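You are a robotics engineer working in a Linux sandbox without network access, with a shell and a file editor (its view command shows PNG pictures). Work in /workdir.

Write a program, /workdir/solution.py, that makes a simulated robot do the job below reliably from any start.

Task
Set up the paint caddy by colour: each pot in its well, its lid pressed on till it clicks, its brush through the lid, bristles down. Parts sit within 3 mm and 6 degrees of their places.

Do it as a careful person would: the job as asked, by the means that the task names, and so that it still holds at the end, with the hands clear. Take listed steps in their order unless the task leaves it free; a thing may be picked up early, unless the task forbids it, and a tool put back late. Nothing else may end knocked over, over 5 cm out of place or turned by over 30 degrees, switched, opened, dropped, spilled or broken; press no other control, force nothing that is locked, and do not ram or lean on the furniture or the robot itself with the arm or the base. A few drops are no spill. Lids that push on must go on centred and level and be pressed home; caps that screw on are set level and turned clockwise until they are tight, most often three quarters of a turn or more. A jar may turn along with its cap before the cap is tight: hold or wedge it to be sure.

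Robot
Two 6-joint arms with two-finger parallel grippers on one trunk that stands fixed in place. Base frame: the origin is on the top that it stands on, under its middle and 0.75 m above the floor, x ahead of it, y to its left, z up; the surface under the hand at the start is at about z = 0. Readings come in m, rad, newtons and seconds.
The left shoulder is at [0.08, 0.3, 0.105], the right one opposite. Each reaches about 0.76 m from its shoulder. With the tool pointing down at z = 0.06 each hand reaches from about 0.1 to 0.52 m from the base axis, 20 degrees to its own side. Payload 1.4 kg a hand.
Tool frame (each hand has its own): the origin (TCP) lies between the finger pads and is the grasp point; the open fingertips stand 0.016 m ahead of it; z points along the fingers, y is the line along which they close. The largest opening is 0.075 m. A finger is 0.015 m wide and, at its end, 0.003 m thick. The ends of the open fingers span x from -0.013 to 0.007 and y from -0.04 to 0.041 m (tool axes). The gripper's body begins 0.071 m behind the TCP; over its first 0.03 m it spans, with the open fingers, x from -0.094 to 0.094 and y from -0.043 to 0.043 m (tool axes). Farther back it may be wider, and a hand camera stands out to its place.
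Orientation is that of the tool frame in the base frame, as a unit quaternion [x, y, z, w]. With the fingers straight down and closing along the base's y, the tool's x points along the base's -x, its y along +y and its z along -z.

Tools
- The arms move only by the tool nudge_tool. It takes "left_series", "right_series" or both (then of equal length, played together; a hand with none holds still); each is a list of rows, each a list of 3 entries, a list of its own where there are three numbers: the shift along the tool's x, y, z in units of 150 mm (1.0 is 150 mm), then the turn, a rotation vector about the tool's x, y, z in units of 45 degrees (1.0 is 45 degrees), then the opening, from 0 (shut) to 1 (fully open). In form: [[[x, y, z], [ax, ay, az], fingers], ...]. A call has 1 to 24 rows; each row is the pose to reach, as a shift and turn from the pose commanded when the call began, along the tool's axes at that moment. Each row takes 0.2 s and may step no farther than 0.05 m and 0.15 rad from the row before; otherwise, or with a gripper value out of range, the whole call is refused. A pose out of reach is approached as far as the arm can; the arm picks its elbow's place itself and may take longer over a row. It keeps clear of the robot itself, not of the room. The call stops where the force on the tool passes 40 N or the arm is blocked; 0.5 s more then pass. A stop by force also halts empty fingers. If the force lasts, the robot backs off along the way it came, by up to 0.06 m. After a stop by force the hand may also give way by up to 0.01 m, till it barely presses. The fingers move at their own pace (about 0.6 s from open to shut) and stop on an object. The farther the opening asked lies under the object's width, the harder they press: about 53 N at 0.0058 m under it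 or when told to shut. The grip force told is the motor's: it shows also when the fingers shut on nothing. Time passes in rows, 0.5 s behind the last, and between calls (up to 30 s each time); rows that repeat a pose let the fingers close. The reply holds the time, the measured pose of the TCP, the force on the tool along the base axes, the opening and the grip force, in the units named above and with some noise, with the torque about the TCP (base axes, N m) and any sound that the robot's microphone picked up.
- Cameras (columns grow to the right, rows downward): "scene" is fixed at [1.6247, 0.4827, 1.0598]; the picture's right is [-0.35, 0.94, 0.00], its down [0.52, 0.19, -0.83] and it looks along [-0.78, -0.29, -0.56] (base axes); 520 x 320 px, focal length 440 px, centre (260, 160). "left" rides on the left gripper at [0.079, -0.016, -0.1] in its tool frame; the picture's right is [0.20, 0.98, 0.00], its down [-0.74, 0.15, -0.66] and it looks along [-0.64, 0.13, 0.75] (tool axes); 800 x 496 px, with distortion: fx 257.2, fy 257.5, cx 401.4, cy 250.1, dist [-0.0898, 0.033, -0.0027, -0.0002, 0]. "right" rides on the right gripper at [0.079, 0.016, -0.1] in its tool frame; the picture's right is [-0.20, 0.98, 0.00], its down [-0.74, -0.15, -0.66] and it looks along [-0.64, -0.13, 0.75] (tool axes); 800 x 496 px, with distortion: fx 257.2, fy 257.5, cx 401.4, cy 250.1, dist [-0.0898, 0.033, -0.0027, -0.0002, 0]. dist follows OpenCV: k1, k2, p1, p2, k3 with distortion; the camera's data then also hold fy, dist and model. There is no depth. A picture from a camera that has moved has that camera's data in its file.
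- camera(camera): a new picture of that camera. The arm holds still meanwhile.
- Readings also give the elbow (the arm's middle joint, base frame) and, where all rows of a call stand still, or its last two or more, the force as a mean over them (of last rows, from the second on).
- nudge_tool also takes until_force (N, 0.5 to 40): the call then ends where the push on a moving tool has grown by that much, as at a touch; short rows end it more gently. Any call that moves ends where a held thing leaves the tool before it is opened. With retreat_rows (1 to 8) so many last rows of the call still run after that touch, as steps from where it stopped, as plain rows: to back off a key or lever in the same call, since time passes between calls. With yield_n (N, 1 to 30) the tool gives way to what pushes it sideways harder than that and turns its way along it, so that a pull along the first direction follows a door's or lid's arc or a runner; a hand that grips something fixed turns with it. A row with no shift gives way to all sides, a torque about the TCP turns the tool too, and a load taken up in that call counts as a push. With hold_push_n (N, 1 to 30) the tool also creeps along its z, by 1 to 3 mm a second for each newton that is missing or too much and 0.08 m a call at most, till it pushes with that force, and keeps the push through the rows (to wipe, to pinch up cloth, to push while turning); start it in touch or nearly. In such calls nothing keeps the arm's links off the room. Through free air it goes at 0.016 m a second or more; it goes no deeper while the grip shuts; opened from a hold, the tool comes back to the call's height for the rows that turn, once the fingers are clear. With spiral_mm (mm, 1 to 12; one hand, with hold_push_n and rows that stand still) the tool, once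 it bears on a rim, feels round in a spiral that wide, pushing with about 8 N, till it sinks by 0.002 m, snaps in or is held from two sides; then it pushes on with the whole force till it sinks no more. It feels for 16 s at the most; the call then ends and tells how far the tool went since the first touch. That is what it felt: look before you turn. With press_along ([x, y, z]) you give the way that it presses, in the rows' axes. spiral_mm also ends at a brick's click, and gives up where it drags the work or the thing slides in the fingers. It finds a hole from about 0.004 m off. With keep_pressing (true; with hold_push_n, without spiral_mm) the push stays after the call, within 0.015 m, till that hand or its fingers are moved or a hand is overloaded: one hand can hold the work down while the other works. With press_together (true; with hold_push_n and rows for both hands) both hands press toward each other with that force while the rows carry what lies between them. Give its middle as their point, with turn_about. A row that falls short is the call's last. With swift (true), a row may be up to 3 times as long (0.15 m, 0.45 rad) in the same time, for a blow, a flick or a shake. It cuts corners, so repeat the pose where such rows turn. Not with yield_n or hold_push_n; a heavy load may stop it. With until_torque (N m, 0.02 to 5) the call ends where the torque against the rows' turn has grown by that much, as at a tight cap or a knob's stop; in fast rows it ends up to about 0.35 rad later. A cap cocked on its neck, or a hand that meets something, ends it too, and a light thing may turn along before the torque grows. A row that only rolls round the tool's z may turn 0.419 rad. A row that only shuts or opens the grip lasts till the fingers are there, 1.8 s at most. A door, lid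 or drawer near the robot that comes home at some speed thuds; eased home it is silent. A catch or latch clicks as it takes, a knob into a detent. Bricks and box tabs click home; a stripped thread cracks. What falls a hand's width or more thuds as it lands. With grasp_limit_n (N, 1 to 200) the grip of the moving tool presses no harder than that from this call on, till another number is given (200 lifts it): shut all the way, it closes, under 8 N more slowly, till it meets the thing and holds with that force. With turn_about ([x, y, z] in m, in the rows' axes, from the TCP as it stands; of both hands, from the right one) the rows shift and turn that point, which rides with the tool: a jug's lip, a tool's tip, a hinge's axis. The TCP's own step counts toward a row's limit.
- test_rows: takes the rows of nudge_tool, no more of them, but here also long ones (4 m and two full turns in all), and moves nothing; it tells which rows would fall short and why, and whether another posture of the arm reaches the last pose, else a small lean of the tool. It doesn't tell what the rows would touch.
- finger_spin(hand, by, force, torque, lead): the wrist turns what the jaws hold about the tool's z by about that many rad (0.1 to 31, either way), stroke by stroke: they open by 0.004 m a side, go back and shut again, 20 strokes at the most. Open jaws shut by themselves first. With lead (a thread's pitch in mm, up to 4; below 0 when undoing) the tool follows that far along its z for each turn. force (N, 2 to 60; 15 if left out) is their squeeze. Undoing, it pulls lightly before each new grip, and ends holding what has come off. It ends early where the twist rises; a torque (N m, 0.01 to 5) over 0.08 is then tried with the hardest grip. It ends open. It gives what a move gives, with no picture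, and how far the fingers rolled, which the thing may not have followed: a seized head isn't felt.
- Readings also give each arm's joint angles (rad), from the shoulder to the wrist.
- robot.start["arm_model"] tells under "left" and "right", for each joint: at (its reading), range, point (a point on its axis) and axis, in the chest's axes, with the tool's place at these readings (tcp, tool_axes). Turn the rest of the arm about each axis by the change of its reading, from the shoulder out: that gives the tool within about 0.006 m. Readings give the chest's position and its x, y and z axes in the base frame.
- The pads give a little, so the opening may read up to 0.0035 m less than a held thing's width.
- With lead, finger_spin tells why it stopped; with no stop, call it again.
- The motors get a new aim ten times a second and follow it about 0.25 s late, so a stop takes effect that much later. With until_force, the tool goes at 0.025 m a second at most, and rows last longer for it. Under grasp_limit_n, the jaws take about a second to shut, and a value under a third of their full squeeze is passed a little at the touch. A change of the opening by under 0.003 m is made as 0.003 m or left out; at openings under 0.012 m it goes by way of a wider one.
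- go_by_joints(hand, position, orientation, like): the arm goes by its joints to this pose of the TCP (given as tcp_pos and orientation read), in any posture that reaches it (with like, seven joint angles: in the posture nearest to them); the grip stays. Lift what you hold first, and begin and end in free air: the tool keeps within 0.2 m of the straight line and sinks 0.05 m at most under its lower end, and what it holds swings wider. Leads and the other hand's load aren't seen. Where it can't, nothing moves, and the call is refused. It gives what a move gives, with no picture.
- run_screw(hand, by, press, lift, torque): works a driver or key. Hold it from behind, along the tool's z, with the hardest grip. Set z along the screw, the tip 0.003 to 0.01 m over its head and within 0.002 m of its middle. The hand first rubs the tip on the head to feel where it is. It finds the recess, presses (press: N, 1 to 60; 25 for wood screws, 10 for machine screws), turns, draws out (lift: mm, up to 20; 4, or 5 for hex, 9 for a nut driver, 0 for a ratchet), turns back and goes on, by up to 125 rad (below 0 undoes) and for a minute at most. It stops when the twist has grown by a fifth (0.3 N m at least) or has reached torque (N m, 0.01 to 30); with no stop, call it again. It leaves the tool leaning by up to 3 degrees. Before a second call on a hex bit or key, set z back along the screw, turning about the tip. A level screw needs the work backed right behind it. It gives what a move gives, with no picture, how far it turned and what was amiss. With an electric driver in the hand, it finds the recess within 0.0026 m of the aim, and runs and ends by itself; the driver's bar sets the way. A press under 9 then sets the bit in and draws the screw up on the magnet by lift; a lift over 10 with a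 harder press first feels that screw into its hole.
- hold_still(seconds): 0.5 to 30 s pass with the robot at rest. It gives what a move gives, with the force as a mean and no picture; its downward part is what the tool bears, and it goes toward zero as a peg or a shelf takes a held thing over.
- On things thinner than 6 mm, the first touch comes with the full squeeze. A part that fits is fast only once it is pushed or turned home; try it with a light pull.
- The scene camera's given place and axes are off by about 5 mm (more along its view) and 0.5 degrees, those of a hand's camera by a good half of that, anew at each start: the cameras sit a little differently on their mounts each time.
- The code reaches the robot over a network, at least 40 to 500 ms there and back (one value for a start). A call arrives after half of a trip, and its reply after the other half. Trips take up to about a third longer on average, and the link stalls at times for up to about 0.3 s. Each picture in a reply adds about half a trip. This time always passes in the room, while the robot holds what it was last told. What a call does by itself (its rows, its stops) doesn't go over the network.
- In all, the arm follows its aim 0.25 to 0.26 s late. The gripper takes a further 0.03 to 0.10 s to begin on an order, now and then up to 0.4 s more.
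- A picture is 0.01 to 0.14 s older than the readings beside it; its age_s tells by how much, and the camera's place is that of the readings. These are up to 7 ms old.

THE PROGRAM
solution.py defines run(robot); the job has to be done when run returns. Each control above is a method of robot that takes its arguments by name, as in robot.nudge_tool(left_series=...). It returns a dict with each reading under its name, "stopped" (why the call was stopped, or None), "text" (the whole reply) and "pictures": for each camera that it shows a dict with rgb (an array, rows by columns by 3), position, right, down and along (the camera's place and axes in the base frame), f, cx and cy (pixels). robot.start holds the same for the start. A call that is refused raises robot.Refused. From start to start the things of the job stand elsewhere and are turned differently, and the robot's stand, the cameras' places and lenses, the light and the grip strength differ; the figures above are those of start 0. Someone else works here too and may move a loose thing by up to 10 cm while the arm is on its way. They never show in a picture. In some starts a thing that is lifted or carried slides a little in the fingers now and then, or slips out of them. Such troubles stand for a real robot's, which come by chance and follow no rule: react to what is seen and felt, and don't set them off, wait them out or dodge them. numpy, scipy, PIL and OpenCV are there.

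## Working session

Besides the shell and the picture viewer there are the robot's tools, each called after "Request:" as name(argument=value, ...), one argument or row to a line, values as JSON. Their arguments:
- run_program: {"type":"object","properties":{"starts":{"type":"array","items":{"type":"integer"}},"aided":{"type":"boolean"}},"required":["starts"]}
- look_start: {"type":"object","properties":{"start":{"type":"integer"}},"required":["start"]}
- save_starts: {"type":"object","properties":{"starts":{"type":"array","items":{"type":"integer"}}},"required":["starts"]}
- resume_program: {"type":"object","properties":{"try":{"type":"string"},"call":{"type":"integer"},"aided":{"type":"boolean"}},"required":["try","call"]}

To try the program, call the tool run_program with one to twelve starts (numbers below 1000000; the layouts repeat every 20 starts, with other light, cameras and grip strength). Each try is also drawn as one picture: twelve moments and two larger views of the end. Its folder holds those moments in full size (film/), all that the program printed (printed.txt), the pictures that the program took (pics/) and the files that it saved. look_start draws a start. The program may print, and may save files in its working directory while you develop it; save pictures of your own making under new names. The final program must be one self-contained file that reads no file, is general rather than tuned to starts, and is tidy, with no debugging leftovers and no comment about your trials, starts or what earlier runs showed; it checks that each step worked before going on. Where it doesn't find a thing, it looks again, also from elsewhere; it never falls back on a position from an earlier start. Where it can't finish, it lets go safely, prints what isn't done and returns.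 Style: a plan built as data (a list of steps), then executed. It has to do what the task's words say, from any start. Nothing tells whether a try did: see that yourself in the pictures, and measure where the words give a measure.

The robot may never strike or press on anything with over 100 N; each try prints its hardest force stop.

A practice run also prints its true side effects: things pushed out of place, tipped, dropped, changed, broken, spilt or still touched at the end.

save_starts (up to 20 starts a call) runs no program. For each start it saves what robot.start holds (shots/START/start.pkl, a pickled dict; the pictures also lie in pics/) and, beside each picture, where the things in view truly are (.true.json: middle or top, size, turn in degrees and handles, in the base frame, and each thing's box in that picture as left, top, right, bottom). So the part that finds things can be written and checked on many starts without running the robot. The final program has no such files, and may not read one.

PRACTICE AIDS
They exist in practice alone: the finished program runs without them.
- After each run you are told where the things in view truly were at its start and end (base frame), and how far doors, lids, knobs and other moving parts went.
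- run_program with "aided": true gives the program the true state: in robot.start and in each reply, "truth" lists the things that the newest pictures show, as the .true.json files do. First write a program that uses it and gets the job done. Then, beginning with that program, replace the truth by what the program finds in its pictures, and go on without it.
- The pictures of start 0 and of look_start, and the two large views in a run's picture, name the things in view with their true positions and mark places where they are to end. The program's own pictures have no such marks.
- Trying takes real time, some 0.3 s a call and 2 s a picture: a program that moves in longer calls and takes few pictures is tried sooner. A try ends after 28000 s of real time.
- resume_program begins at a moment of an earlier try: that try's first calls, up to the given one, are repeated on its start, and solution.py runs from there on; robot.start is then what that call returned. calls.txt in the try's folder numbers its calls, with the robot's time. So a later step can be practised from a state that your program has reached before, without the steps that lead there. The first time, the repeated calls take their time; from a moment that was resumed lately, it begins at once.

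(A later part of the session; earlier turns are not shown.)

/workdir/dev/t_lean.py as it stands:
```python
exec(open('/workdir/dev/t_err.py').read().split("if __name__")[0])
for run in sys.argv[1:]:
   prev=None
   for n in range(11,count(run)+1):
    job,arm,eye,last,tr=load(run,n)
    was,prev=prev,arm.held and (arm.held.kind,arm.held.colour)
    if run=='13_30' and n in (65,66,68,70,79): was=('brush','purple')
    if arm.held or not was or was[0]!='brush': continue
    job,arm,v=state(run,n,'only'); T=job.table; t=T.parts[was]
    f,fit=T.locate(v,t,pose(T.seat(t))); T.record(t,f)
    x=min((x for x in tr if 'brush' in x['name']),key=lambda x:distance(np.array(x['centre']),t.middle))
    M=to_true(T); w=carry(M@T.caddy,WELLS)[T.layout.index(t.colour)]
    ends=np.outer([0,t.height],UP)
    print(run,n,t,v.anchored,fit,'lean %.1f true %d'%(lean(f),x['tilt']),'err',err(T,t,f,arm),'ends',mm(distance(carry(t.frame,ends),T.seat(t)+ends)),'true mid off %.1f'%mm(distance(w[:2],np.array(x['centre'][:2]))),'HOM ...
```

```bash
cd /workdir; ls runs/018_start318/pics; export OMP_NUM_THREADS=1; (python3 dev/t_lean.py 13_28 13_30 13_32 13_34 13_35 13_36 13_37 13_39 > /tmp/l1.txt 2>&1 &  python3 dev/t_lean.py 14_22 14_24 14_27 14_35 14_41 14_46 14_58 > /tmp/l2.txt 2>&1; wait); grep -v "^\[" /tmp/l1.txt /tmp/l2.txt | cut -d: -f2- | cut -c1-190
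```

```text
000_left.json
000_left.png
000_right.json
000_right.png
000_scene.json
000_scene.png
13_28 53 yellow brush True <61 s1.00 c0.79> lean 0.0 true 0 err [-0.3 -0.7  0.4] ends [0.3 0.3] true mid off 1.0 HOME
13_28 56 orange brush True <63 s1.00 c0.82> lean 0.0 true 0 err [0.9 0.4 0.4] ends [0.5 0.5] true mid off 1.4 HOME
13_28 59 red brush True <57 s0.88 c0.84> lean 2.2 true 0 err [-0.3 -1.   0.4] ends [1.1 5.3] true mid off 3.2 redo
13_28 62 purple brush True <60 s1.00 c0.77> lean 0.0 true 0 err [-0.2 -0.   0.4] ends [1.2 1.2] true mid off 1.4 HOME
13_28 65 blue brush True <61 s1.00 c0.79> lean 0.0 true 0 err [0.8 0.4 0.4] ends [1.3 1.3] true mid off 2.2 HOME
13_28 68 green brush True <62 s0.98 c0.82> lean 4.2 true 3 err [0.2 0.3 0.4] ends [3.8 7.3] true mid off 2.2 redo
13_30 54 yellow brush True <63 s1.00 c0.82> lean 0.0 true 0 err [ 0.4 -0.   0.4] ends [1.2 1.2] true mid off 1.0 HOME
13_30 57 orange brush True <62 s1.00 c0.81> lean 0.0 true 0 err [1.2 1.  0.4] ends [1.6 1.6] true mid off 3.2 HOME
13_30 60 red brush True <61 s1.00 c0.79> lean 0.0 true 0 err [-0.4  0.6  0.4] ends [0.8 0.8] true mid off 1.4 HOME
13_30 64 purple brush True <53 s1.00 c0.69> lean 18.7 true 18 err [ 1.5 -1.  -1.2] ends [14.3 34.2] true mid off 8.1 redo
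13_30 65 purple brush True <66 s1.00 c0.88> lean 17.6 true 18 err [ 1.3 -1.  -1.4] ends [13.4 32.3] true mid off 8.1 redo
13_30 66 purple brush True <58 s0.97 c0.79> lean 18.3 true 18 err [ 1.2 -1.  -1.3] ends [14.6 32.8] true mid off 8.1 redo
13_30 68 purple brush True <60 s0.98 c0.80> lean 18.3 true 18 err [ 1.3 -1.2 -1.2] ends [14.6 33. ] true mid off 8.1 redo
13_30 70 purple brush True <61 s0.98 c0.82> lean 18.3 true 18 err [ 1.4 -1.2 -1.3] ends [14.4 33. ] true mid off 8.1 redo
13_30 73 blue brush True <60 s1.00 c0.77> lean 0.0 true 0 err [0.3 1.1 0.4] ends [1.8 1.8] true mid off 2.2 HOME
13_30 76 green brush True <62 s0.98 c0.82> lean 0.0 true 0 err [0.3 1.2 0.4] ends [2.2 2.2] true mid off 3.0 HOME
13_30 79 purple brush True <58 s0.97 c0.79> lean 18.1 true 18 err [ 1.  -1.1 -1.3] ends [14.3 32.6] true mid off 8.1 redo
13_32 54 yellow brush True <61 s1.00 c0.79> lean 0.0 true 0 err [ 0.4 -0.   0.4] ends [0.4 0.4] true mid off 0.0 HOME
13_32 57 orange brush True <61 s1.00 c0.79> lean 0.0 true 0 err [0.5 1.1 0.4] ends [0.9 0.9] true mid off 2.0 HOME
13_32 60 red brush True <57 s0.90 c0.82> lean 0.0 true 0 err [-0.8 -0.8  0.4] ends [1.6 1.6] true mid off 2.2 HOME
13_32 63 purple brush True <61 s1.00 c0.79> lean 0.0 true 0 err [ 0.4 -0.4  0.4] ends [0.4 0.4] true mid off 1.0 HOME
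13_32 66 blue brush True <60 s0.98 c0.79> lean 4.3 true 5 err [0.4 0.5 0.4] ends [2.9 8.5] true mid off 3.0 redo
13_32 69 blue brush True <61 s0.97 c0.82> lean 0.0 true 0 err [1.  0.7 0.4] ends [1.9 1.9] true mid off 3.2 HOME
13_32 72 green brush True <63 s1.00 c0.82> lean 0.0 true 0 err [0.4 0.1 0.4] ends [1.9 1.9] true mid off 2.2 HOME
13_34 54 yellow brush True <61 s1.00 c0.79> lean 0.0 true 0 err [-0.2 -0.6  0.4] ends [0.4 0.4] true mid off 1.0 HOME
13_34 57 orange brush True <62 s1.00 c0.79> lean 4.3 true 4 err [-0.1  0.3  0.4] ends [3.5 7.7] true mid off 2.2 redo
13_34 60 orange brush True <58 s0.95 c0.79> lean 0.0 true 0 err [1.4 0.8 0.4] ends [0.6 0.6] true mid off 2.2 HOME
13_34 63 red brush True <61 s0.97 c0.82> lean 1.9 true 3 err [0.3 1.7 0.4] ends [0.6 4.4] true mid off 2.0 redo
13_34 66 red brush True <63 s0.98 c0.83> lean 0.0 true 1 err [-0.1  0.9  0.4] ends [2.1 2.1] true mid off 2.2 HOME
13_34 69 purple brush True <62 s1.00 c0.79> lean 0.0 true 0 err [0.1 0.9 0.4] ends [0.3 0.3] true mid off 1.0 HOME
13_34 72 blue brush True <61 s1.00 c0.79> lean 0.0 true 0 err [ 0.7 -0.3  0.4] ends [1.5 1.5] true mid off 2.2 HOME
13_34 75 green brush True <63 s1.00 c0.82> lean 0.0 true 0 err [0.7 0.2 0.4] ends [2.1 2.1] true mid off 2.8 HOME
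13_36 52 yellow brush True <62 s1.00 c0.79> lean 0.0 true 0 err [-0.1 -0.3  0.4] ends [1.3 1.3] true mid off 1.4 HOME
13_36 55 orange brush True <61 s1.00 c0.79> lean 0.0 true 0 err [ 0.4 -1.   0.4] ends [2.2 2.2] true mid off 3.2 HOME
13_36 58 red brush True <62 s0.98 c0.82> lean 0.0 true 0 err [-0.   0.5  0.4] ends [2.1 2.1] true mid off 2.2 HOME
13_36 61 purple brush True <61 s1.00 c0.79> lean 0.0 true 0 err [0.4 0.1 0.4] ends [0.4 0.4] true mid off 0.0 HOME
13_36 64 blue brush True <61 s1.00 c0.79> lean 0.0 true 1 err [0.8 0.4 0.4] ends [1.8 1.8] true mid off 2.0 HOME
13_36 69 green brush True <61 s1.00 c0.79> lean 0.0 true 0 err [0.6 0.  0.4] ends [2.2 2.2] true mid off 2.8 HOME
13_37 54 yellow brush True <61 s1.00 c0.79> lean 0.0 true 0 err [0.1 0.1 0.4] ends [1.1 1.1] true mid off 1.0 HOME
13_37 57 orange brush True <63 s1.00 c0.82> lean 0.0 true 0 err [-0.4 -0.4  0.4] ends [0.6 0.6] true mid off 0.0 HOME
13_37 60 red brush True <61 s0.97 c0.82> lean 0.0 true 0 err [-0.2 -1.1  0.4] ends [1.8 1.8] true mid off 2.8 HOME
13_37 63 purple brush True <61 s1.00 c0.79> lean 0.0 true 0 err [-0.2 -0.3  0.4] ends [0.4 0.4] true mid off 0.0 HOME
13_37 66 blue brush True <60 s0.98 c0.79> lean 0.0 true 0 err [ 0.3 -0.4  0.4] ends [1.2 1.2] true mid off 1.4 HOME
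13_37 69 green brush True <63 s1.00 c0.82> lean 4.4 true 3 err [-0.3  0.4  0.4] ends [3.4 8.1] true mid off 2.2 redo
13_37 72 green brush True <63 s1.00 c0.82> lean 0.0 true 0 err [-0.9  0.5  0.4] ends [1.7 1.7] true mid off 1.0 HOME
13_39 55 yellow brush True <61 s1.00 c0.80> lean 2.2 true 2 err [-0.4  0.1  0.4] ends [0.5 5.4] true mid off 2.8 redo
13_39 58 yellow brush True <61 s0.97 c0.82> lean 0.0 true 0 err [ 0.3 -0.3  0.4] ends [1.3 1.3] true mid off 1.4 HOME
13_39 61 orange brush True <63 s1.00 c0.82> lean 0.0 true 0 err [-0.2  0.3  0.4] ends [2.3 2.3] true mid off 2.2 redo
13_39 64 red brush True <56 s0.89 c0.83> lean 0.0 true 0 err [-1.3 -0.9  0.4] ends [1.6 1.6] true mid off 3.0 HOME
13_39 67 purple brush True <61 s1.00 c0.79> lean 0.0 true 1 err [ 0.8 -0.3  0.4] ends [0.1 0.1] true mid off 1.0 HOME
13_39 70 blue brush True <61 s1.00 c0.79> lean 0.0 true 0 err [ 0.4 -0.5  0.4] ends [1.8 1.8] true mid off 2.2 HOME
13_39 73 green brush True <63 s1.00 c0.82> lean 0.0 true 0 err [0.3 0.1 0.4] ends [2.5 2.5] true mid off 2.8 redo
14_22 66 yellow brush True <63 s1.00 c0.82> lean 0.0 true 0 err [0.7 0.3 0.4] ends [0.8 0.8] true mid off 0.0 HOME
14_22 71 orange brush True <61 s1.00 c0.79> lean 0.0 true 0 err [0.5 0.4 0.4] ends [0.6 0.6] true mid off 0.0 HOME
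14_22 76 red brush True <58 s0.87 c0.83> lean 0.0 true 0 err [-1.1 -0.3  0.4] ends [2. 2.] true mid off 1.4 HOME
14_22 81 purple brush True <65 s1.00 c0.84> lean 0.0 true 0 err [-1.7  1.4  0.4] ends [1.2 1.2] true mid off 1.0 HOME
14_22 86 blue brush True <60 s0.98 c0.79> lean 0.0 true 0 err [-0.2 -0.9  0.4] ends [1.5 1.5] true mid off 2.2 HOME
14_22 91 green brush True <63 s1.00 c0.82> lean 0.0 true 0 err [-0.3 -1.4  0.4] ends [1.7 1.7] true mid off 3.2 HOME
14_24 68 yellow brush True <63 s1.00 c0.82> lean 0.0 true 0 err [1.2 0.3 0.4] ends [1.3 1.3] true mid off 0.0 HOME
14_24 73 orange brush True <63 s1.00 c0.82> lean 0.0 true 0 err [1.4 1.2 0.4] ends [0.9 0.9] true mid off 1.0 HOME
14_24 78 red brush True <61 s1.00 c0.79> lean 0.0 true 0 err [-0.4  0.2  0.4] ends [0.4 0.4] true mid off 0.0 HOME
14_24 83 purple brush True <63 s1.00 c0.82> lean 0.0 true 0 err [-1.6  0.2  0.4] ends [0.2 0.2] true mid off 1.4 HOME
14_24 88 blue brush True <63 s1.00 c0.82> lean 0.0 true 0 err [ 0.  -0.1  0.4] ends [0.1 0.1] true mid off 0.0 HOME
14_24 93 green brush True <61 s1.00 c0.79> lean 0.0 true 0 err [-0.6 -0.3  0.4] ends [0.6 0.6] true mid off 1.0 HOME
14_27 66 yellow brush True <62 s1.00 c0.79> lean 0.0 true 0 err [0.9 0.5 0.4] ends [1. 1.] true mid off 0.0 HOME
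14_27 71 orange brush True <61 s1.00 c0.79> lean 0.0 true 0 err [0.3 0.5 0.4] ends [1.2 1.2] true mid off 1.0 HOME
14_27 76 red brush True <63 s1.00 c0.82> lean 0.0 true 0 err [-0.3 -0.9  0.4] ends [1.3 1.3] true mid off 2.2 HOME
14_27 81 purple brush True <60 s1.00 c0.77> lean 0.0 true 0 err [1.  0.5 0.4] ends [2. 2.] true mid off 1.0 HOME
14_27 86 blue brush True <61 s1.00 c0.79> lean 0.0 true 0 err [0.2 0.3 0.4] ends [0.4 0.4] true mid off 0.0 HOME
14_27 91 green brush True <61 s1.00 c0.79> lean 0.0 true 0 err [ 0.2 -0.   0.4] ends [2. 2.] true mid off 2.2 HOME
14_35 68 yellow brush True <61 s1.00 c0.79> lean 0.0 true 0 err [-0.1 -0.4  0.4] ends [0.6 0.6] true mid off 1.0 HOME
14_35 73 orange brush True <63 s1.00 c0.82> lean 0.0 true 0 err [ 0.  -0.   0.4] ends [0. 0.] true mid off 0.0 HOME
14_35 78 red brush True <61 s0.97 c0.82> lean 0.0 true 0 err [-1.1  0.7  0.4] ends [1.3 1.3] true mid off 0.0 HOME
14_35 83 purple brush True <61 s1.00 c0.79> lean 0.0 true 0 err [ 0.3 -0.2  0.4] ends [0.4 0.4] true mid off 0.0 HOME
14_35 88 blue brush True <59 s1.00 c0.77> lean 0.0 true 0 err [0.1 1.  0.4] ends [0.5 0.5] true mid off 1.4 HOME
14_35 93 green brush True <61 s1.00 c0.79> lean 0.0 true 0 err [-1.2  1.5  0.4] ends [1.2 1.2] true mid off 1.4 HOME
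14_41 66 yellow brush True <60 s0.98 c0.79> lean 0.0 true 0 err [0.3 0.1 0.4] ends [1.2 1.2] true mid off 1.0 HOME
14_41 71 orange brush True <63 s1.00 c0.82> lean 0.0 true 0 err [0.1 0.8 0.4] ends [0.8 0.8] true mid off 0.0 HOME
14_41 76 red brush True <65 s1.00 c0.84> lean 0.0 true 0 err [-1.  -0.1  0.4] ends [1.9 1.9] true mid off 1.0 HOME
14_41 82 purple brush True <61 s1.00 c0.79> lean 0.0 true 0 err [ 0.2 -0.6  0.4] ends [0.7 0.7] true mid off 1.0 HOME
14_41 87 blue brush True <61 s1.00 c0.79> lean 0.0 true 0 err [-0.3  0.1  0.4] ends [0.9 0.9] true mid off 1.0 HOME
14_41 92 green brush True <63 s1.00 c0.82> lean 0.0 true 0 err [-0.8 -0.1  0.4] ends [2.3 2.3] true mid off 1.4 redo
14_46 68 yellow brush True <61 s1.00 c0.79> lean 0.0 true 0 err [ 0.1 -0.1  0.4] ends [0.9 0.9] true mid off 1.0 HOME
14_46 73 orange brush True <61 s1.00 c0.79> lean 0.0 true 0 err [0.  0.5 0.4] ends [0.5 0.5] true mid off 0.0 HOME
14_46 78 red brush True <61 s0.97 c0.82> lean 0.0 true 0 err [-1.6 -0.2  0.4] ends [0.9 0.9] true mid off 2.2 HOME
14_46 83 purple brush True <59 s1.00 c0.77> lean 0.0 true 0 err [0.3 0.3 0.4] ends [1.2 1.2] true mid off 1.0 HOME
14_46 88 blue brush True <59 s1.00 c0.77> lean 0.0 true 0 err [-0.2  0.9  0.4] ends [1.4 1.4] true mid off 2.0 HOME
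14_46 93 green brush True <61 s1.00 c0.79> lean 0.0 true 0 err [-1.  -0.1  0.4] ends [1. 1.] true mid off 0.0 HOME
14_58 75 green brush True <61 s1.00 c0.79> lean 0.0 true 0 err [ 0.8 -0.1  0.4] ends [0.6 0.6] true mid off 1.4 HOME
14_58 80 blue brush True <61 s1.00 c0.79> lean 0.0 true 0 err [0.3 0.2 0.4] ends [1.9 1.9] true mid off 2.0 HOME
14_58 85 purple brush True <62 s1.00 c0.79> lean 0.0 true 1 err [-1.  -0.4  0.4] ends [1.1 1.1] true mid off 0.0 HOME
14_58 90 red brush True <61 s1.00 c0.79> lean 0.0 true 0 err [-0.   1.5  0.4] ends [1.8 1.8] true mid off 2.0 HOME
14_58 95 orange brush True <60 s0.98 c0.79> lean 0.0 true 0 err [-0.4  0.4  0.4] ends [1.1 1.1] true mid off 1.0 HOME
14_58 100 yellow brush True <58 s0.95 c0.79> lean 0.0 true 0 err [ 0.4 -0.7  0.4] ends [0.5 0.5] true mid off 1.0 HOME
```

Request:
run_program(
  starts=[311,316,318,328,321,326],
  aided=true,
)

```text
start 311: the program ran to its end; ended at 913 s after 681 calls; force stops 0; side effects: none; picture: runs/019_start311/film.png
truly, at the start (base frame, m): non-spill pot middle [0.417, 0.194, 0.037], turned -177.0 degrees; stubby brush middle [0.25, -0.15, 0.084], turned 0.0 degrees; non-spill pot middle [0.285, 0.13, 0.037], turned 0.0 degrees; stubby brush middle [0.25, 0.0, 0.084], turned 0.0 degrees; non-spill pot middle [0.516, 0.281, 0.035], turned -178.0 degrees; stubby brush middle [0.25, -0.1, 0.084], turned 0.0 degrees; non-spill pot middle [0.373, 0.13, 0.037], turned 0.0 degrees; stubby brush middle [0.25, -0.2, 0.084], turned 0.0 degrees; non-spill pot middle [0.461, 0.13, 0.037], turned 0.0 degrees; stubby brush middle [0.25, 0.05, 0.084], turned 0.0 degrees; non-spill pot middle [0.241, 0.218, 0.037], turned -176.0 degrees; stubby brush middle [0.25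, -0.05, 0.084], turned 0.0 degrees; funnel lid middle [0.373, -0.28, 0.017], turned 0.0 degrees; funnel lid middle [0.473, -0.384, 0.017], turned 68.0 degrees; funnel lid middle [0.196, -0.343, 0.017], turned -35.0 degrees; funnel lid middle [0.461, -0.28, 0.017], turned 0.0 degrees
truly, at the end (base frame, m): non-spill pot middle [0.434, 0.013, 0.045], turned -130.0 degrees; stubby brush middle [0.435, 0.013, 0.096], turned 28.0 degrees; non-spill pot middle [0.434, -0.075, 0.045], turned -23.0 degrees; stubby brush middle [0.434, -0.076, 0.096], turned -51.0 degrees; non-spill pot middle [0.435, -0.163, 0.045], turned 126.0 degrees; stubby brush middle [0.435, -0.163, 0.096], turned -54.0 degrees; non-spill pot middle [0.346, 0.014, 0.045], turned -23.0 degrees; stubby brush middle [0.344, 0.013, 0.096], turned 24.0 degrees; non-spill pot middle [0.345, -0.075, 0.045], turned -47.0 degrees; stubby brush middle [0.346, -0.076, 0.096], turned -23.0 degrees; non-spill pot middle [0.346, -0.163, 0.045], turned 118.0 degrees; stubby brush middle [0.347, -0.163, 0.096], turned -29.0 degrees; funnel lid middle [0.434, 0.013, 0.069], turned 7.0 degrees; funnel lid middle [0.434, -0.075, 0.069], turned 113.0 degrees; funnel lid middle [0.435, -0.163, 0.069], turned 47.0 degrees; funnel lid middle [0.346, 0.014, 0.069], turned 60.0 degrees
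yellow pot: things have moved
The caddy is set up.
real 2276 cpu 90 sim 913

start 316: the program ran to its end; ended at 827 s after 597 calls; force stops 0; side effects: none; picture: runs/019_start316/film.png
truly, at the start (base frame, m): non-spill pot middle [0.427, 0.303, 0.037], turned 36.0 degrees; stubby brush middle [0.25, -0.15, 0.084], turned 0.0 degrees; non-spill pot middle [0.298, 0.131, 0.037], turned 45.0 degrees; stubby brush middle [0.25, 0.0, 0.084], turned 0.0 degrees; non-spill pot middle [0.461, 0.215, 0.037], turned 0.0 degrees; stubby brush middle [0.25, -0.1, 0.084], turned 0.0 degrees; non-spill pot middle [0.373, 0.13, 0.037], turned 0.0 degrees; stubby brush middle [0.25, -0.2, 0.084], turned 0.0 degrees; non-spill pot middle [0.461, 0.13, 0.037], turned 0.0 degrees; stubby brush middle [0.25, 0.05, 0.084], turned 0.0 degrees; non-spill pot middle [0.227, 0.269, 0.037], turned -35.0 degrees; stubby brush middle [0.25, -0.05, 0.084], turned 0.0 degrees; funnel lid middle [0.373, -0.28, 0.017], turned 0.0 degrees; funnel lid middle [0.455, -0.34, 0.017], turned 95.0 degrees; funnel lid middle [0.189, -0.359, 0.017], turned 106.0 degrees; funnel lid middle [0.471, -0.255, 0.017], turned -91.0 degrees
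truly, at the end (base frame, m): non-spill pot middle [0.435, 0.014, 0.045], turned -2.0 degrees; stubby brush middle [0.432, 0.014, 0.096], turned -52.0 degrees; non-spill pot middle [0.434, -0.075, 0.045], turned 38.0 degrees; stubby brush middle [0.434, -0.076, 0.096], turned -50.0 degrees; non-spill pot middle [0.435, -0.163, 0.045], turned -74.0 degrees; stubby brush middle [0.436, -0.164, 0.096], turned -52.0 degrees; non-spill pot middle [0.347, 0.014, 0.045], turned -23.0 degrees; stubby brush middle [0.347, 0.012, 0.096], turned 15.0 degrees; non-spill pot middle [0.346, -0.076, 0.045], turned -46.0 degrees; stubby brush middle [0.346, -0.077, 0.096], turned -23.0 degrees; non-spill pot middle [0.346, -0.163, 0.045], turned -132.0 degrees; stubby brush middle [0.346, -0.164, 0.096], turned -22.0 degrees; funnel lid middle [0.435, 0.014, 0.069], turned 8.0 degrees; funnel lid middle [0.434, -0.075, 0.069], turned 117.0 degrees; funnel lid middle [0.435, -0.163, 0.069], turned -164.0 degrees; funnel lid middle [0.347, 0.014, 0.069], turned -99.0 degrees
yellow pot: it isn't seen where it was
The caddy is set up.
real 2054 cpu 90 sim 827

start 318: the program ran to its end; ended at 783 s after 626 calls; force stops 0; side effects: none; picture: runs/019_start318/film.png
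truly, at the start (base frame, m): non-spill pot middle [0.242, -0.188, 0.037], turned -62.0 degrees; stubby brush middle [0.4, 0.2, 0.084], turned -180.0 degrees; non-spill pot middle [0.371, -0.06, 0.037], turned 30.0 degrees; stubby brush middle [0.4, 0.05, 0.084], turned 180.0 degrees; non-spill pot middle [0.125, -0.157, 0.033], turned -134.0 degrees; stubby brush middle [0.4, 0.15, 0.084], turned 180.0 degrees; non-spill pot middle [0.277, -0.08, 0.037], turned -180.0 degrees; stubby brush middle [0.4, 0.25, 0.084], turned 180.0 degrees; non-spill pot middle [0.189, -0.08, 0.037], turned -180.0 degrees; stubby brush middle [0.4, 0.0, 0.084], turned -180.0 degrees; non-spill pot middle [0.316, -0.174, 0.037], turned 179.0 degrees; stubby brush middle [0.4, 0.1, 0.084], turned -180.0 degrees; funnel lid middle [0.277, 0.33, 0.017], turned -180.0 degrees; funnel lid middle [0.189, 0.415, 0.017], turned -180.0 degrees; funnel lid middle [0.347, 0.353, 0.017], turned 89.0 degrees; funnel lid middle [0.189, 0.33, 0.017], turned -180.0 degrees
truly, at the end (base frame, m): non-spill pot middle [0.217, 0.037, 0.045], turned -20.0 degrees; stubby brush middle [0.217, 0.037, 0.096], turned 159.0 degrees; non-spill pot middle [0.217, 0.125, 0.045], turned 60.0 degrees; stubby brush middle [0.218, 0.124, 0.096], turned 157.0 degrees; non-spill pot middle [0.217, 0.213, 0.045], turned 149.0 degrees; stubby brush middle [0.218, 0.214, 0.096], turned 172.0 degrees; non-spill pot middle [0.305, 0.037, 0.045], turned -171.0 degrees; stubby brush middle [0.307, 0.037, 0.096], turned 155.0 degrees; non-spill pot middle [0.306, 0.125, 0.045], turned -150.0 degrees; stubby brush middle [0.307, 0.126, 0.096], turned -142.0 degrees; non-spill pot middle [0.305, 0.214, 0.045], turned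 -174.0 degrees; stubby brush middle [0.306, 0.214, 0.096], turned -127.0 degrees; funnel lid middle [0.217, 0.037, 0.069], turned 103.0 degrees; funnel lid middle [0.217, 0.125, 0.069], turned 74.0 degrees; funnel lid middle [0.217, 0.213, 0.069], turned 66.0 degrees; funnel lid middle [0.305, 0.037, 0.069], turned 61.0 degrees
red pot: things have moved
The caddy is set up.
real 1886 cpu 82 sim 783

start 328: the program ran to its end; ended at 986 s after 616 calls; force stops 1, the hardest at 42 N; side effects: none; picture: runs/019_start328/film.png
truly, at the start (base frame, m): non-spill pot middle [0.373, 0.215, 0.037], turned 0.0 degrees; stubby brush middle [0.25, -0.15, 0.084], turned 0.0 degrees; non-spill pot middle [0.185, 0.181, 0.037], turned -54.0 degrees; stubby brush middle [0.25, 0.0, 0.084], turned 0.0 degrees; non-spill pot middle [0.431, 0.288, 0.037], turned 115.0 degrees; stubby brush middle [0.25, -0.1, 0.084], turned 0.0 degrees; non-spill pot middle [0.373, 0.13, 0.037], turned 0.0 degrees; stubby brush middle [0.25, -0.2, 0.084], turned 0.0 degrees; non-spill pot middle [0.461, 0.13, 0.037], turned 0.0 degrees; stubby brush middle [0.25, 0.05, 0.084], turned 0.0 degrees; non-spill pot middle [0.269, 0.235, 0.037], turned -33.0 degrees; stubby brush middle [0.25, -0.05, 0.084], turned 0.0 degrees; funnel lid middle [0.373, -0.28, 0.017], turned 0.0 degrees; funnel lid middle [0.441, -0.4, 0.017], turned 59.0 degrees; funnel lid middle [0.224, -0.4, 0.017], turned 167.0 degrees; funnel lid middle [0.495, -0.271, 0.017], turned 127.0 degrees
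truly, at the end (base frame, m): non-spill pot middle [0.435, 0.014, 0.045], turned -7.0 degrees; stubby brush middle [0.435, 0.014, 0.096], turned 31.0 degrees; non-spill pot middle [0.434, -0.075, 0.045], turned -100.0 degrees; stubby brush middle [0.434, -0.075, 0.096], turned -50.0 degrees; non-spill pot middle [0.435, -0.162, 0.045], turned 98.0 degrees; stubby brush middle [0.435, -0.163, 0.096], turned -53.0 degrees; non-spill pot middle [0.346, 0.014, 0.045], turned -23.0 degrees; stubby brush middle [0.346, 0.015, 0.096], turned 25.0 degrees; non-spill pot middle [0.346, -0.075, 0.045], turned -39.0 degrees; stubby brush middle [0.346, -0.076, 0.096], turned -23.0 degrees; non-spill pot middle [0.346, -0.164, 0.045], turned -102.0 degrees; stubby brush middle [0.346, -0.164, 0.096], turned -28.0 degrees; funnel lid middle [0.435, 0.014, 0.069], turned 38.0 degrees; funnel lid middle [0.434, -0.075, 0.069], turned 95.0 degrees; funnel lid middle [0.435, -0.162, 0.069], turned -117.0 degrees; funnel lid middle [0.346, 0.014, 0.069], turned -165.0 degrees
The caddy is set up.
real 2402 cpu 76 sim 986

start 321: the program ran to its end; ended at 877 s after 571 calls; force stops 0; side effects: none; picture: runs/019_start321/film.png
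truly, at the start (base frame, m): non-spill pot middle [0.373, 0.215, 0.037], turned 0.0 degrees; stubby brush middle [0.25, -0.15, 0.084], turned 0.0 degrees; non-spill pot middle [0.285, 0.13, 0.037], turned 0.0 degrees; stubby brush middle [0.25, 0.0, 0.084], turned 0.0 degrees; non-spill pot middle [0.46, 0.225, 0.037], turned -23.0 degrees; stubby brush middle [0.25, -0.1, 0.084], turned 0.0 degrees; non-spill pot middle [0.351, 0.125, 0.037], turned 94.0 degrees; stubby brush middle [0.25, -0.2, 0.084], turned 0.0 degrees; non-spill pot middle [0.494, 0.12, 0.037], turned -132.0 degrees; stubby brush middle [0.25, 0.05, 0.084], turned 0.0 degrees; non-spill pot middle [0.294, 0.237, 0.037], turned 161.0 degrees; stubby brush middle [0.25, -0.05, 0.084], turned 0.0 degrees; funnel lid middle [0.36, -0.259, 0.017], turned 2.0 degrees; funnel lid middle [0.512, -0.436, 0.016], turned -91.0 degrees; funnel lid middle [0.253, -0.439, 0.017], turned -28.0 degrees; funnel lid middle [0.461, -0.28, 0.017], turned 0.0 degrees
truly, at the end (base frame, m): non-spill pot middle [0.434, 0.014, 0.045], turned -21.0 degrees; stubby brush middle [0.435, 0.013, 0.096], turned 29.0 degrees; non-spill pot middle [0.433, -0.075, 0.045], turned -14.0 degrees; stubby brush middle [0.434, -0.076, 0.096], turned -45.0 degrees; non-spill pot middle [0.435, -0.164, 0.045], turned -92.0 degrees; stubby brush middle [0.436, -0.164, 0.096], turned -60.0 degrees; non-spill pot middle [0.345, 0.014, 0.045], turned 79.0 degrees; stubby brush middle [0.344, 0.013, 0.096], turned 26.0 degrees; non-spill pot middle [0.345, -0.076, 0.045], turned -177.0 degrees; stubby brush middle [0.346, -0.076, 0.096], turned -23.0 degrees; non-spill pot middle [0.347, -0.163, 0.045], turned 100.0 degrees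; stubby brush middle [0.348, -0.163, 0.096], turned -30.0 degrees; funnel lid middle [0.434, 0.014, 0.069], turned 2.0 degrees; funnel lid middle [0.433, -0.075, 0.069], turned -61.0 degrees; funnel lid middle [0.435, -0.164, 0.069], turned 18.0 degrees; funnel lid middle [0.345, 0.014, 0.069], turned 60.0 degrees
The caddy is set up.
real 1982 cpu 72 sim 877

start 326: the program ran to its end; ended at 791 s after 623 calls; force stops 0; side effects: none; picture: runs/019_start326/film.png
truly, at the start (base frame, m): non-spill pot middle [0.361, 0.212, 0.037], turned 101.0 degrees; stubby brush middle [0.25, -0.15, 0.084], turned 0.0 degrees; non-spill pot middle [0.313, 0.106, 0.037], turned -81.0 degrees; stubby brush middle [0.25, 0.0, 0.084], turned 0.0 degrees; non-spill pot middle [0.517, 0.226, 0.034], turned -153.0 degrees; stubby brush middle [0.25, -0.1, 0.084], turned 0.0 degrees; non-spill pot middle [0.389, 0.131, 0.037], turned 63.0 degrees; stubby brush middle [0.25, -0.2, 0.084], turned 0.0 degrees; non-spill pot middle [0.494, 0.135, 0.037], turned 115.0 degrees; stubby brush middle [0.25, 0.05, 0.084], turned 0.0 degrees; non-spill pot middle [0.23, 0.244, 0.037], turned -156.0 degrees; stubby brush middle [0.25, -0.05, 0.084], turned 0.0 degrees; funnel lid middle [0.373, -0.28, 0.017], turned 0.0 degrees; funnel lid middle [0.503, -0.433, 0.017], turned 56.0 degrees; funnel lid middle [0.253, -0.351, 0.017], turned 117.0 degrees; funnel lid middle [0.461, -0.28, 0.017], turned 0.0 degrees
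truly, at the end (base frame, m): non-spill pot middle [0.435, 0.014, 0.045], turned 79.0 degrees; stubby brush middle [0.434, 0.013, 0.096], turned 30.0 degrees; non-spill pot middle [0.434, -0.075, 0.045], turned -80.0 degrees; stubby brush middle [0.433, -0.075, 0.096], turned -50.0 degrees; non-spill pot middle [0.435, -0.163, 0.045], turned 168.0 degrees; stubby brush middle [0.435, -0.163, 0.096], turned -60.0 degrees; non-spill pot middle [0.346, 0.014, 0.045], turned 39.0 degrees; stubby brush middle [0.345, 0.013, 0.096], turned 25.0 degrees; non-spill pot middle [0.345, -0.075, 0.045], turned 69.0 degrees; stubby brush middle [0.345, -0.076, 0.096], turned -23.0 degrees; non-spill pot middle [0.346, -0.162, 0.045], turned 114.0 degrees; stubby brush middle [0.347, -0.163, 0.096], turned -29.0 degrees; funnel lid middle [0.435, 0.014, 0.069], turned 38.0 degrees; funnel lid middle [0.434, -0.075, 0.069], turned 101.0 degrees; funnel lid middle [0.435, -0.163, 0.069], turned 155.0 degrees; funnel lid middle [0.346, 0.014, 0.069], turned 60.0 degrees
The caddy is set up.
real 2000 cpu 76 sim 791
```

```bash
cd /workdir; grep -h "caddy \|thread\|placed\|top \|pause\|TROUBLE\|REPLY.*force" runs/019_start318/dbg.txt | cut -c1-200 | grep -v "heard: snap" | tail -70
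```

```text
[34 p13 76s] caddy [246.4 127.   37. ] ax[0. 0.] ['purple', 'blue', 'green', 'yellow', 'orange', 'red'] [array([ 11.4,  -1.3,   7.1,  51.4,  31.3,  -9.8,  14.3,   7.8,   1.6,  -6. , -10.8,   1. ,   1.
[61 p18 118s] placed green pot True home True TRUE mid [304.  38.  45.] tilt 0 mine-true [-13.4   2.4  -0.1]
[92 p22 152s] placed blue pot True home True TRUE mid [305. 126.  45.] tilt 0 mine-true [-14.1   1.7   0.2]
[122 p26 190s] placed purple pot True home True TRUE mid [305. 213.  45.] tilt 0 mine-true [-15.    1.9   0.1]
[125 p27 198s] TROUBLE None
[154 p31 231s] placed red pot True home True TRUE mid [216.  38.  45.] tilt 0 mine-true [-12.4   1.4   0.2]
[181 p35 261s] placed orange pot True home True TRUE mid [215. 125.  45.] tilt 0 mine-true [-13.7   1.5   0.2]
[207 p39 294s] placed yellow pot True home True TRUE mid [215. 213.  45.] tilt 0 mine-true [-13.7   1.4  -0.3]
[236 p43 339s] placed green lid True home True TRUE mid [303.  37.  69.] tilt 0 mine-true [-13.2   2.5  -0.3]
[269 p47 383s] placed blue lid True home True TRUE mid [303.  37.  69.] tilt 0 mine-true [-12.   90.4  -0.4]
[298 p51 418s] placed purple lid True home True TRUE mid [277. 330.  17.] tilt 0 mine-true [  12.6 -115.5   51.7]
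[326 p55 453s] placed red lid True home True TRUE mid [216.  37.  69.] tilt 0 mine-true [-12.9   2.1  -0.3]
[355 p59 493s] placed orange lid True home True TRUE mid [216. 126.  69.] tilt 0 mine-true [-14.1   1.5  -0.3]
[390 p64 534s] placed yellow lid True home True TRUE mid [215. 212.  69.] tilt 0 mine-true [-13.5   2.   -0.3]
[414 p68 562s] thread green brush miss [-0.3 -1.1  0. ] lid [0.6 0.2]
[414 p68 562s] pause green brush [ 0.7  0.8 22.1] ax[ 0.2 -0.1] TRUE mid [306.  36. 116.] tilt 1 mine-true [-14.2   4.3   1.8]
[431 p69 577s] top green brush [1.6 0.7 0. ] lid [0.9 0.3]
[431 p69 577s] placed green brush True home True TRUE mid [307.  37.  96.] tilt 0 mine-true [-14.6   2.8  -0.4]
[455 p73 604s] thread blue brush miss [-0.1 -1.7  0. ] lid [0.8 0.3]
[455 p73 604s] pause blue brush [ 0.8  0.9 21.6] ax[ 0.1 -0.3] TRUE mid [306. 125. 116.] tilt 0 mine-true [-14.6   3.8   1.3]
[470 p74 617s] top blue brush [1.4 0.8 0. ] lid [1.1 0.4]
[470 p74 617s] placed blue brush True home True TRUE mid [307. 126.  96.] tilt 0 mine-true [-14.7   2.   -0.4]
[497 p78 646s] thread purple brush miss [ 1.4 -1.1  0. ] lid [1.2 0.3]
[497 p78 646s] pause purple brush [ 0.8  0.8 21.1] ax[ 0.  -0.3] TRUE mid [306. 214. 116.] tilt 0 mine-true [-16.    2.2   0.8]
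[506 p79 654s] top purple brush [0.7 0.3 0. ] lid [1.  0.6]
[506 p79 654s] placed purple brush True home True TRUE mid [305. 214.  96.] tilt 0 mine-true [-13.4   1.9  -0.4]
[531 p83 682s] thread red brush miss [-0.3 -2.   0. ] lid [0.4 0.3]
[531 p83 682s] pause red brush [ 0.5  0.7 21.2] ax[-0.   0.2] TRUE mid [216.  37. 115.] tilt 1 mine-true [-12.7   4.4   1.9]
[543 p84 693s] top red brush [ 1.4 -0.1  0. ] lid [0.7 0.1]
[543 p84 693s] placed red brush True home True TRUE mid [217.  37.  96.] tilt 0 mine-true [-12.8   1.9  -0.4]
[568 p88 720s] thread orange brush miss [-0.4 -1.2  0. ] lid [0.2 0.3]
[568 p88 720s] pause orange brush [ 0.4  0.7 21.3] ax[0.1 0.2] TRUE mid [217. 125. 115.] tilt 1 mine-true [-13.9   3.5   2. ]
[587 p89 737s] top orange brush [1.2 0.  0. ] lid [0. 0.]
[587 p89 737s] placed orange brush True home True TRUE mid [218. 124.  96.] tilt 1 mine-true [-14.9   2.9  -0.4]
[612 p93 764s] thread yellow brush miss [-0.  -1.6  0. ] lid [-0.2 -0.4]
[612 p93 764s] pause yellow brush [-0.3  0.1 21. ] ax[0.3 0.1] TRUE mid [218. 213. 115.] tilt 1 mine-true [-15.7   3.1   1.6]
[623 p94 774s] top yellow brush [1.1 1.1 0. ] lid [0.4 0.1]
[623 p94 774s] placed yellow brush True home True TRUE mid [218. 214.  96.] tilt 0 mine-true [-14.7   1.6  -0.4]
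```

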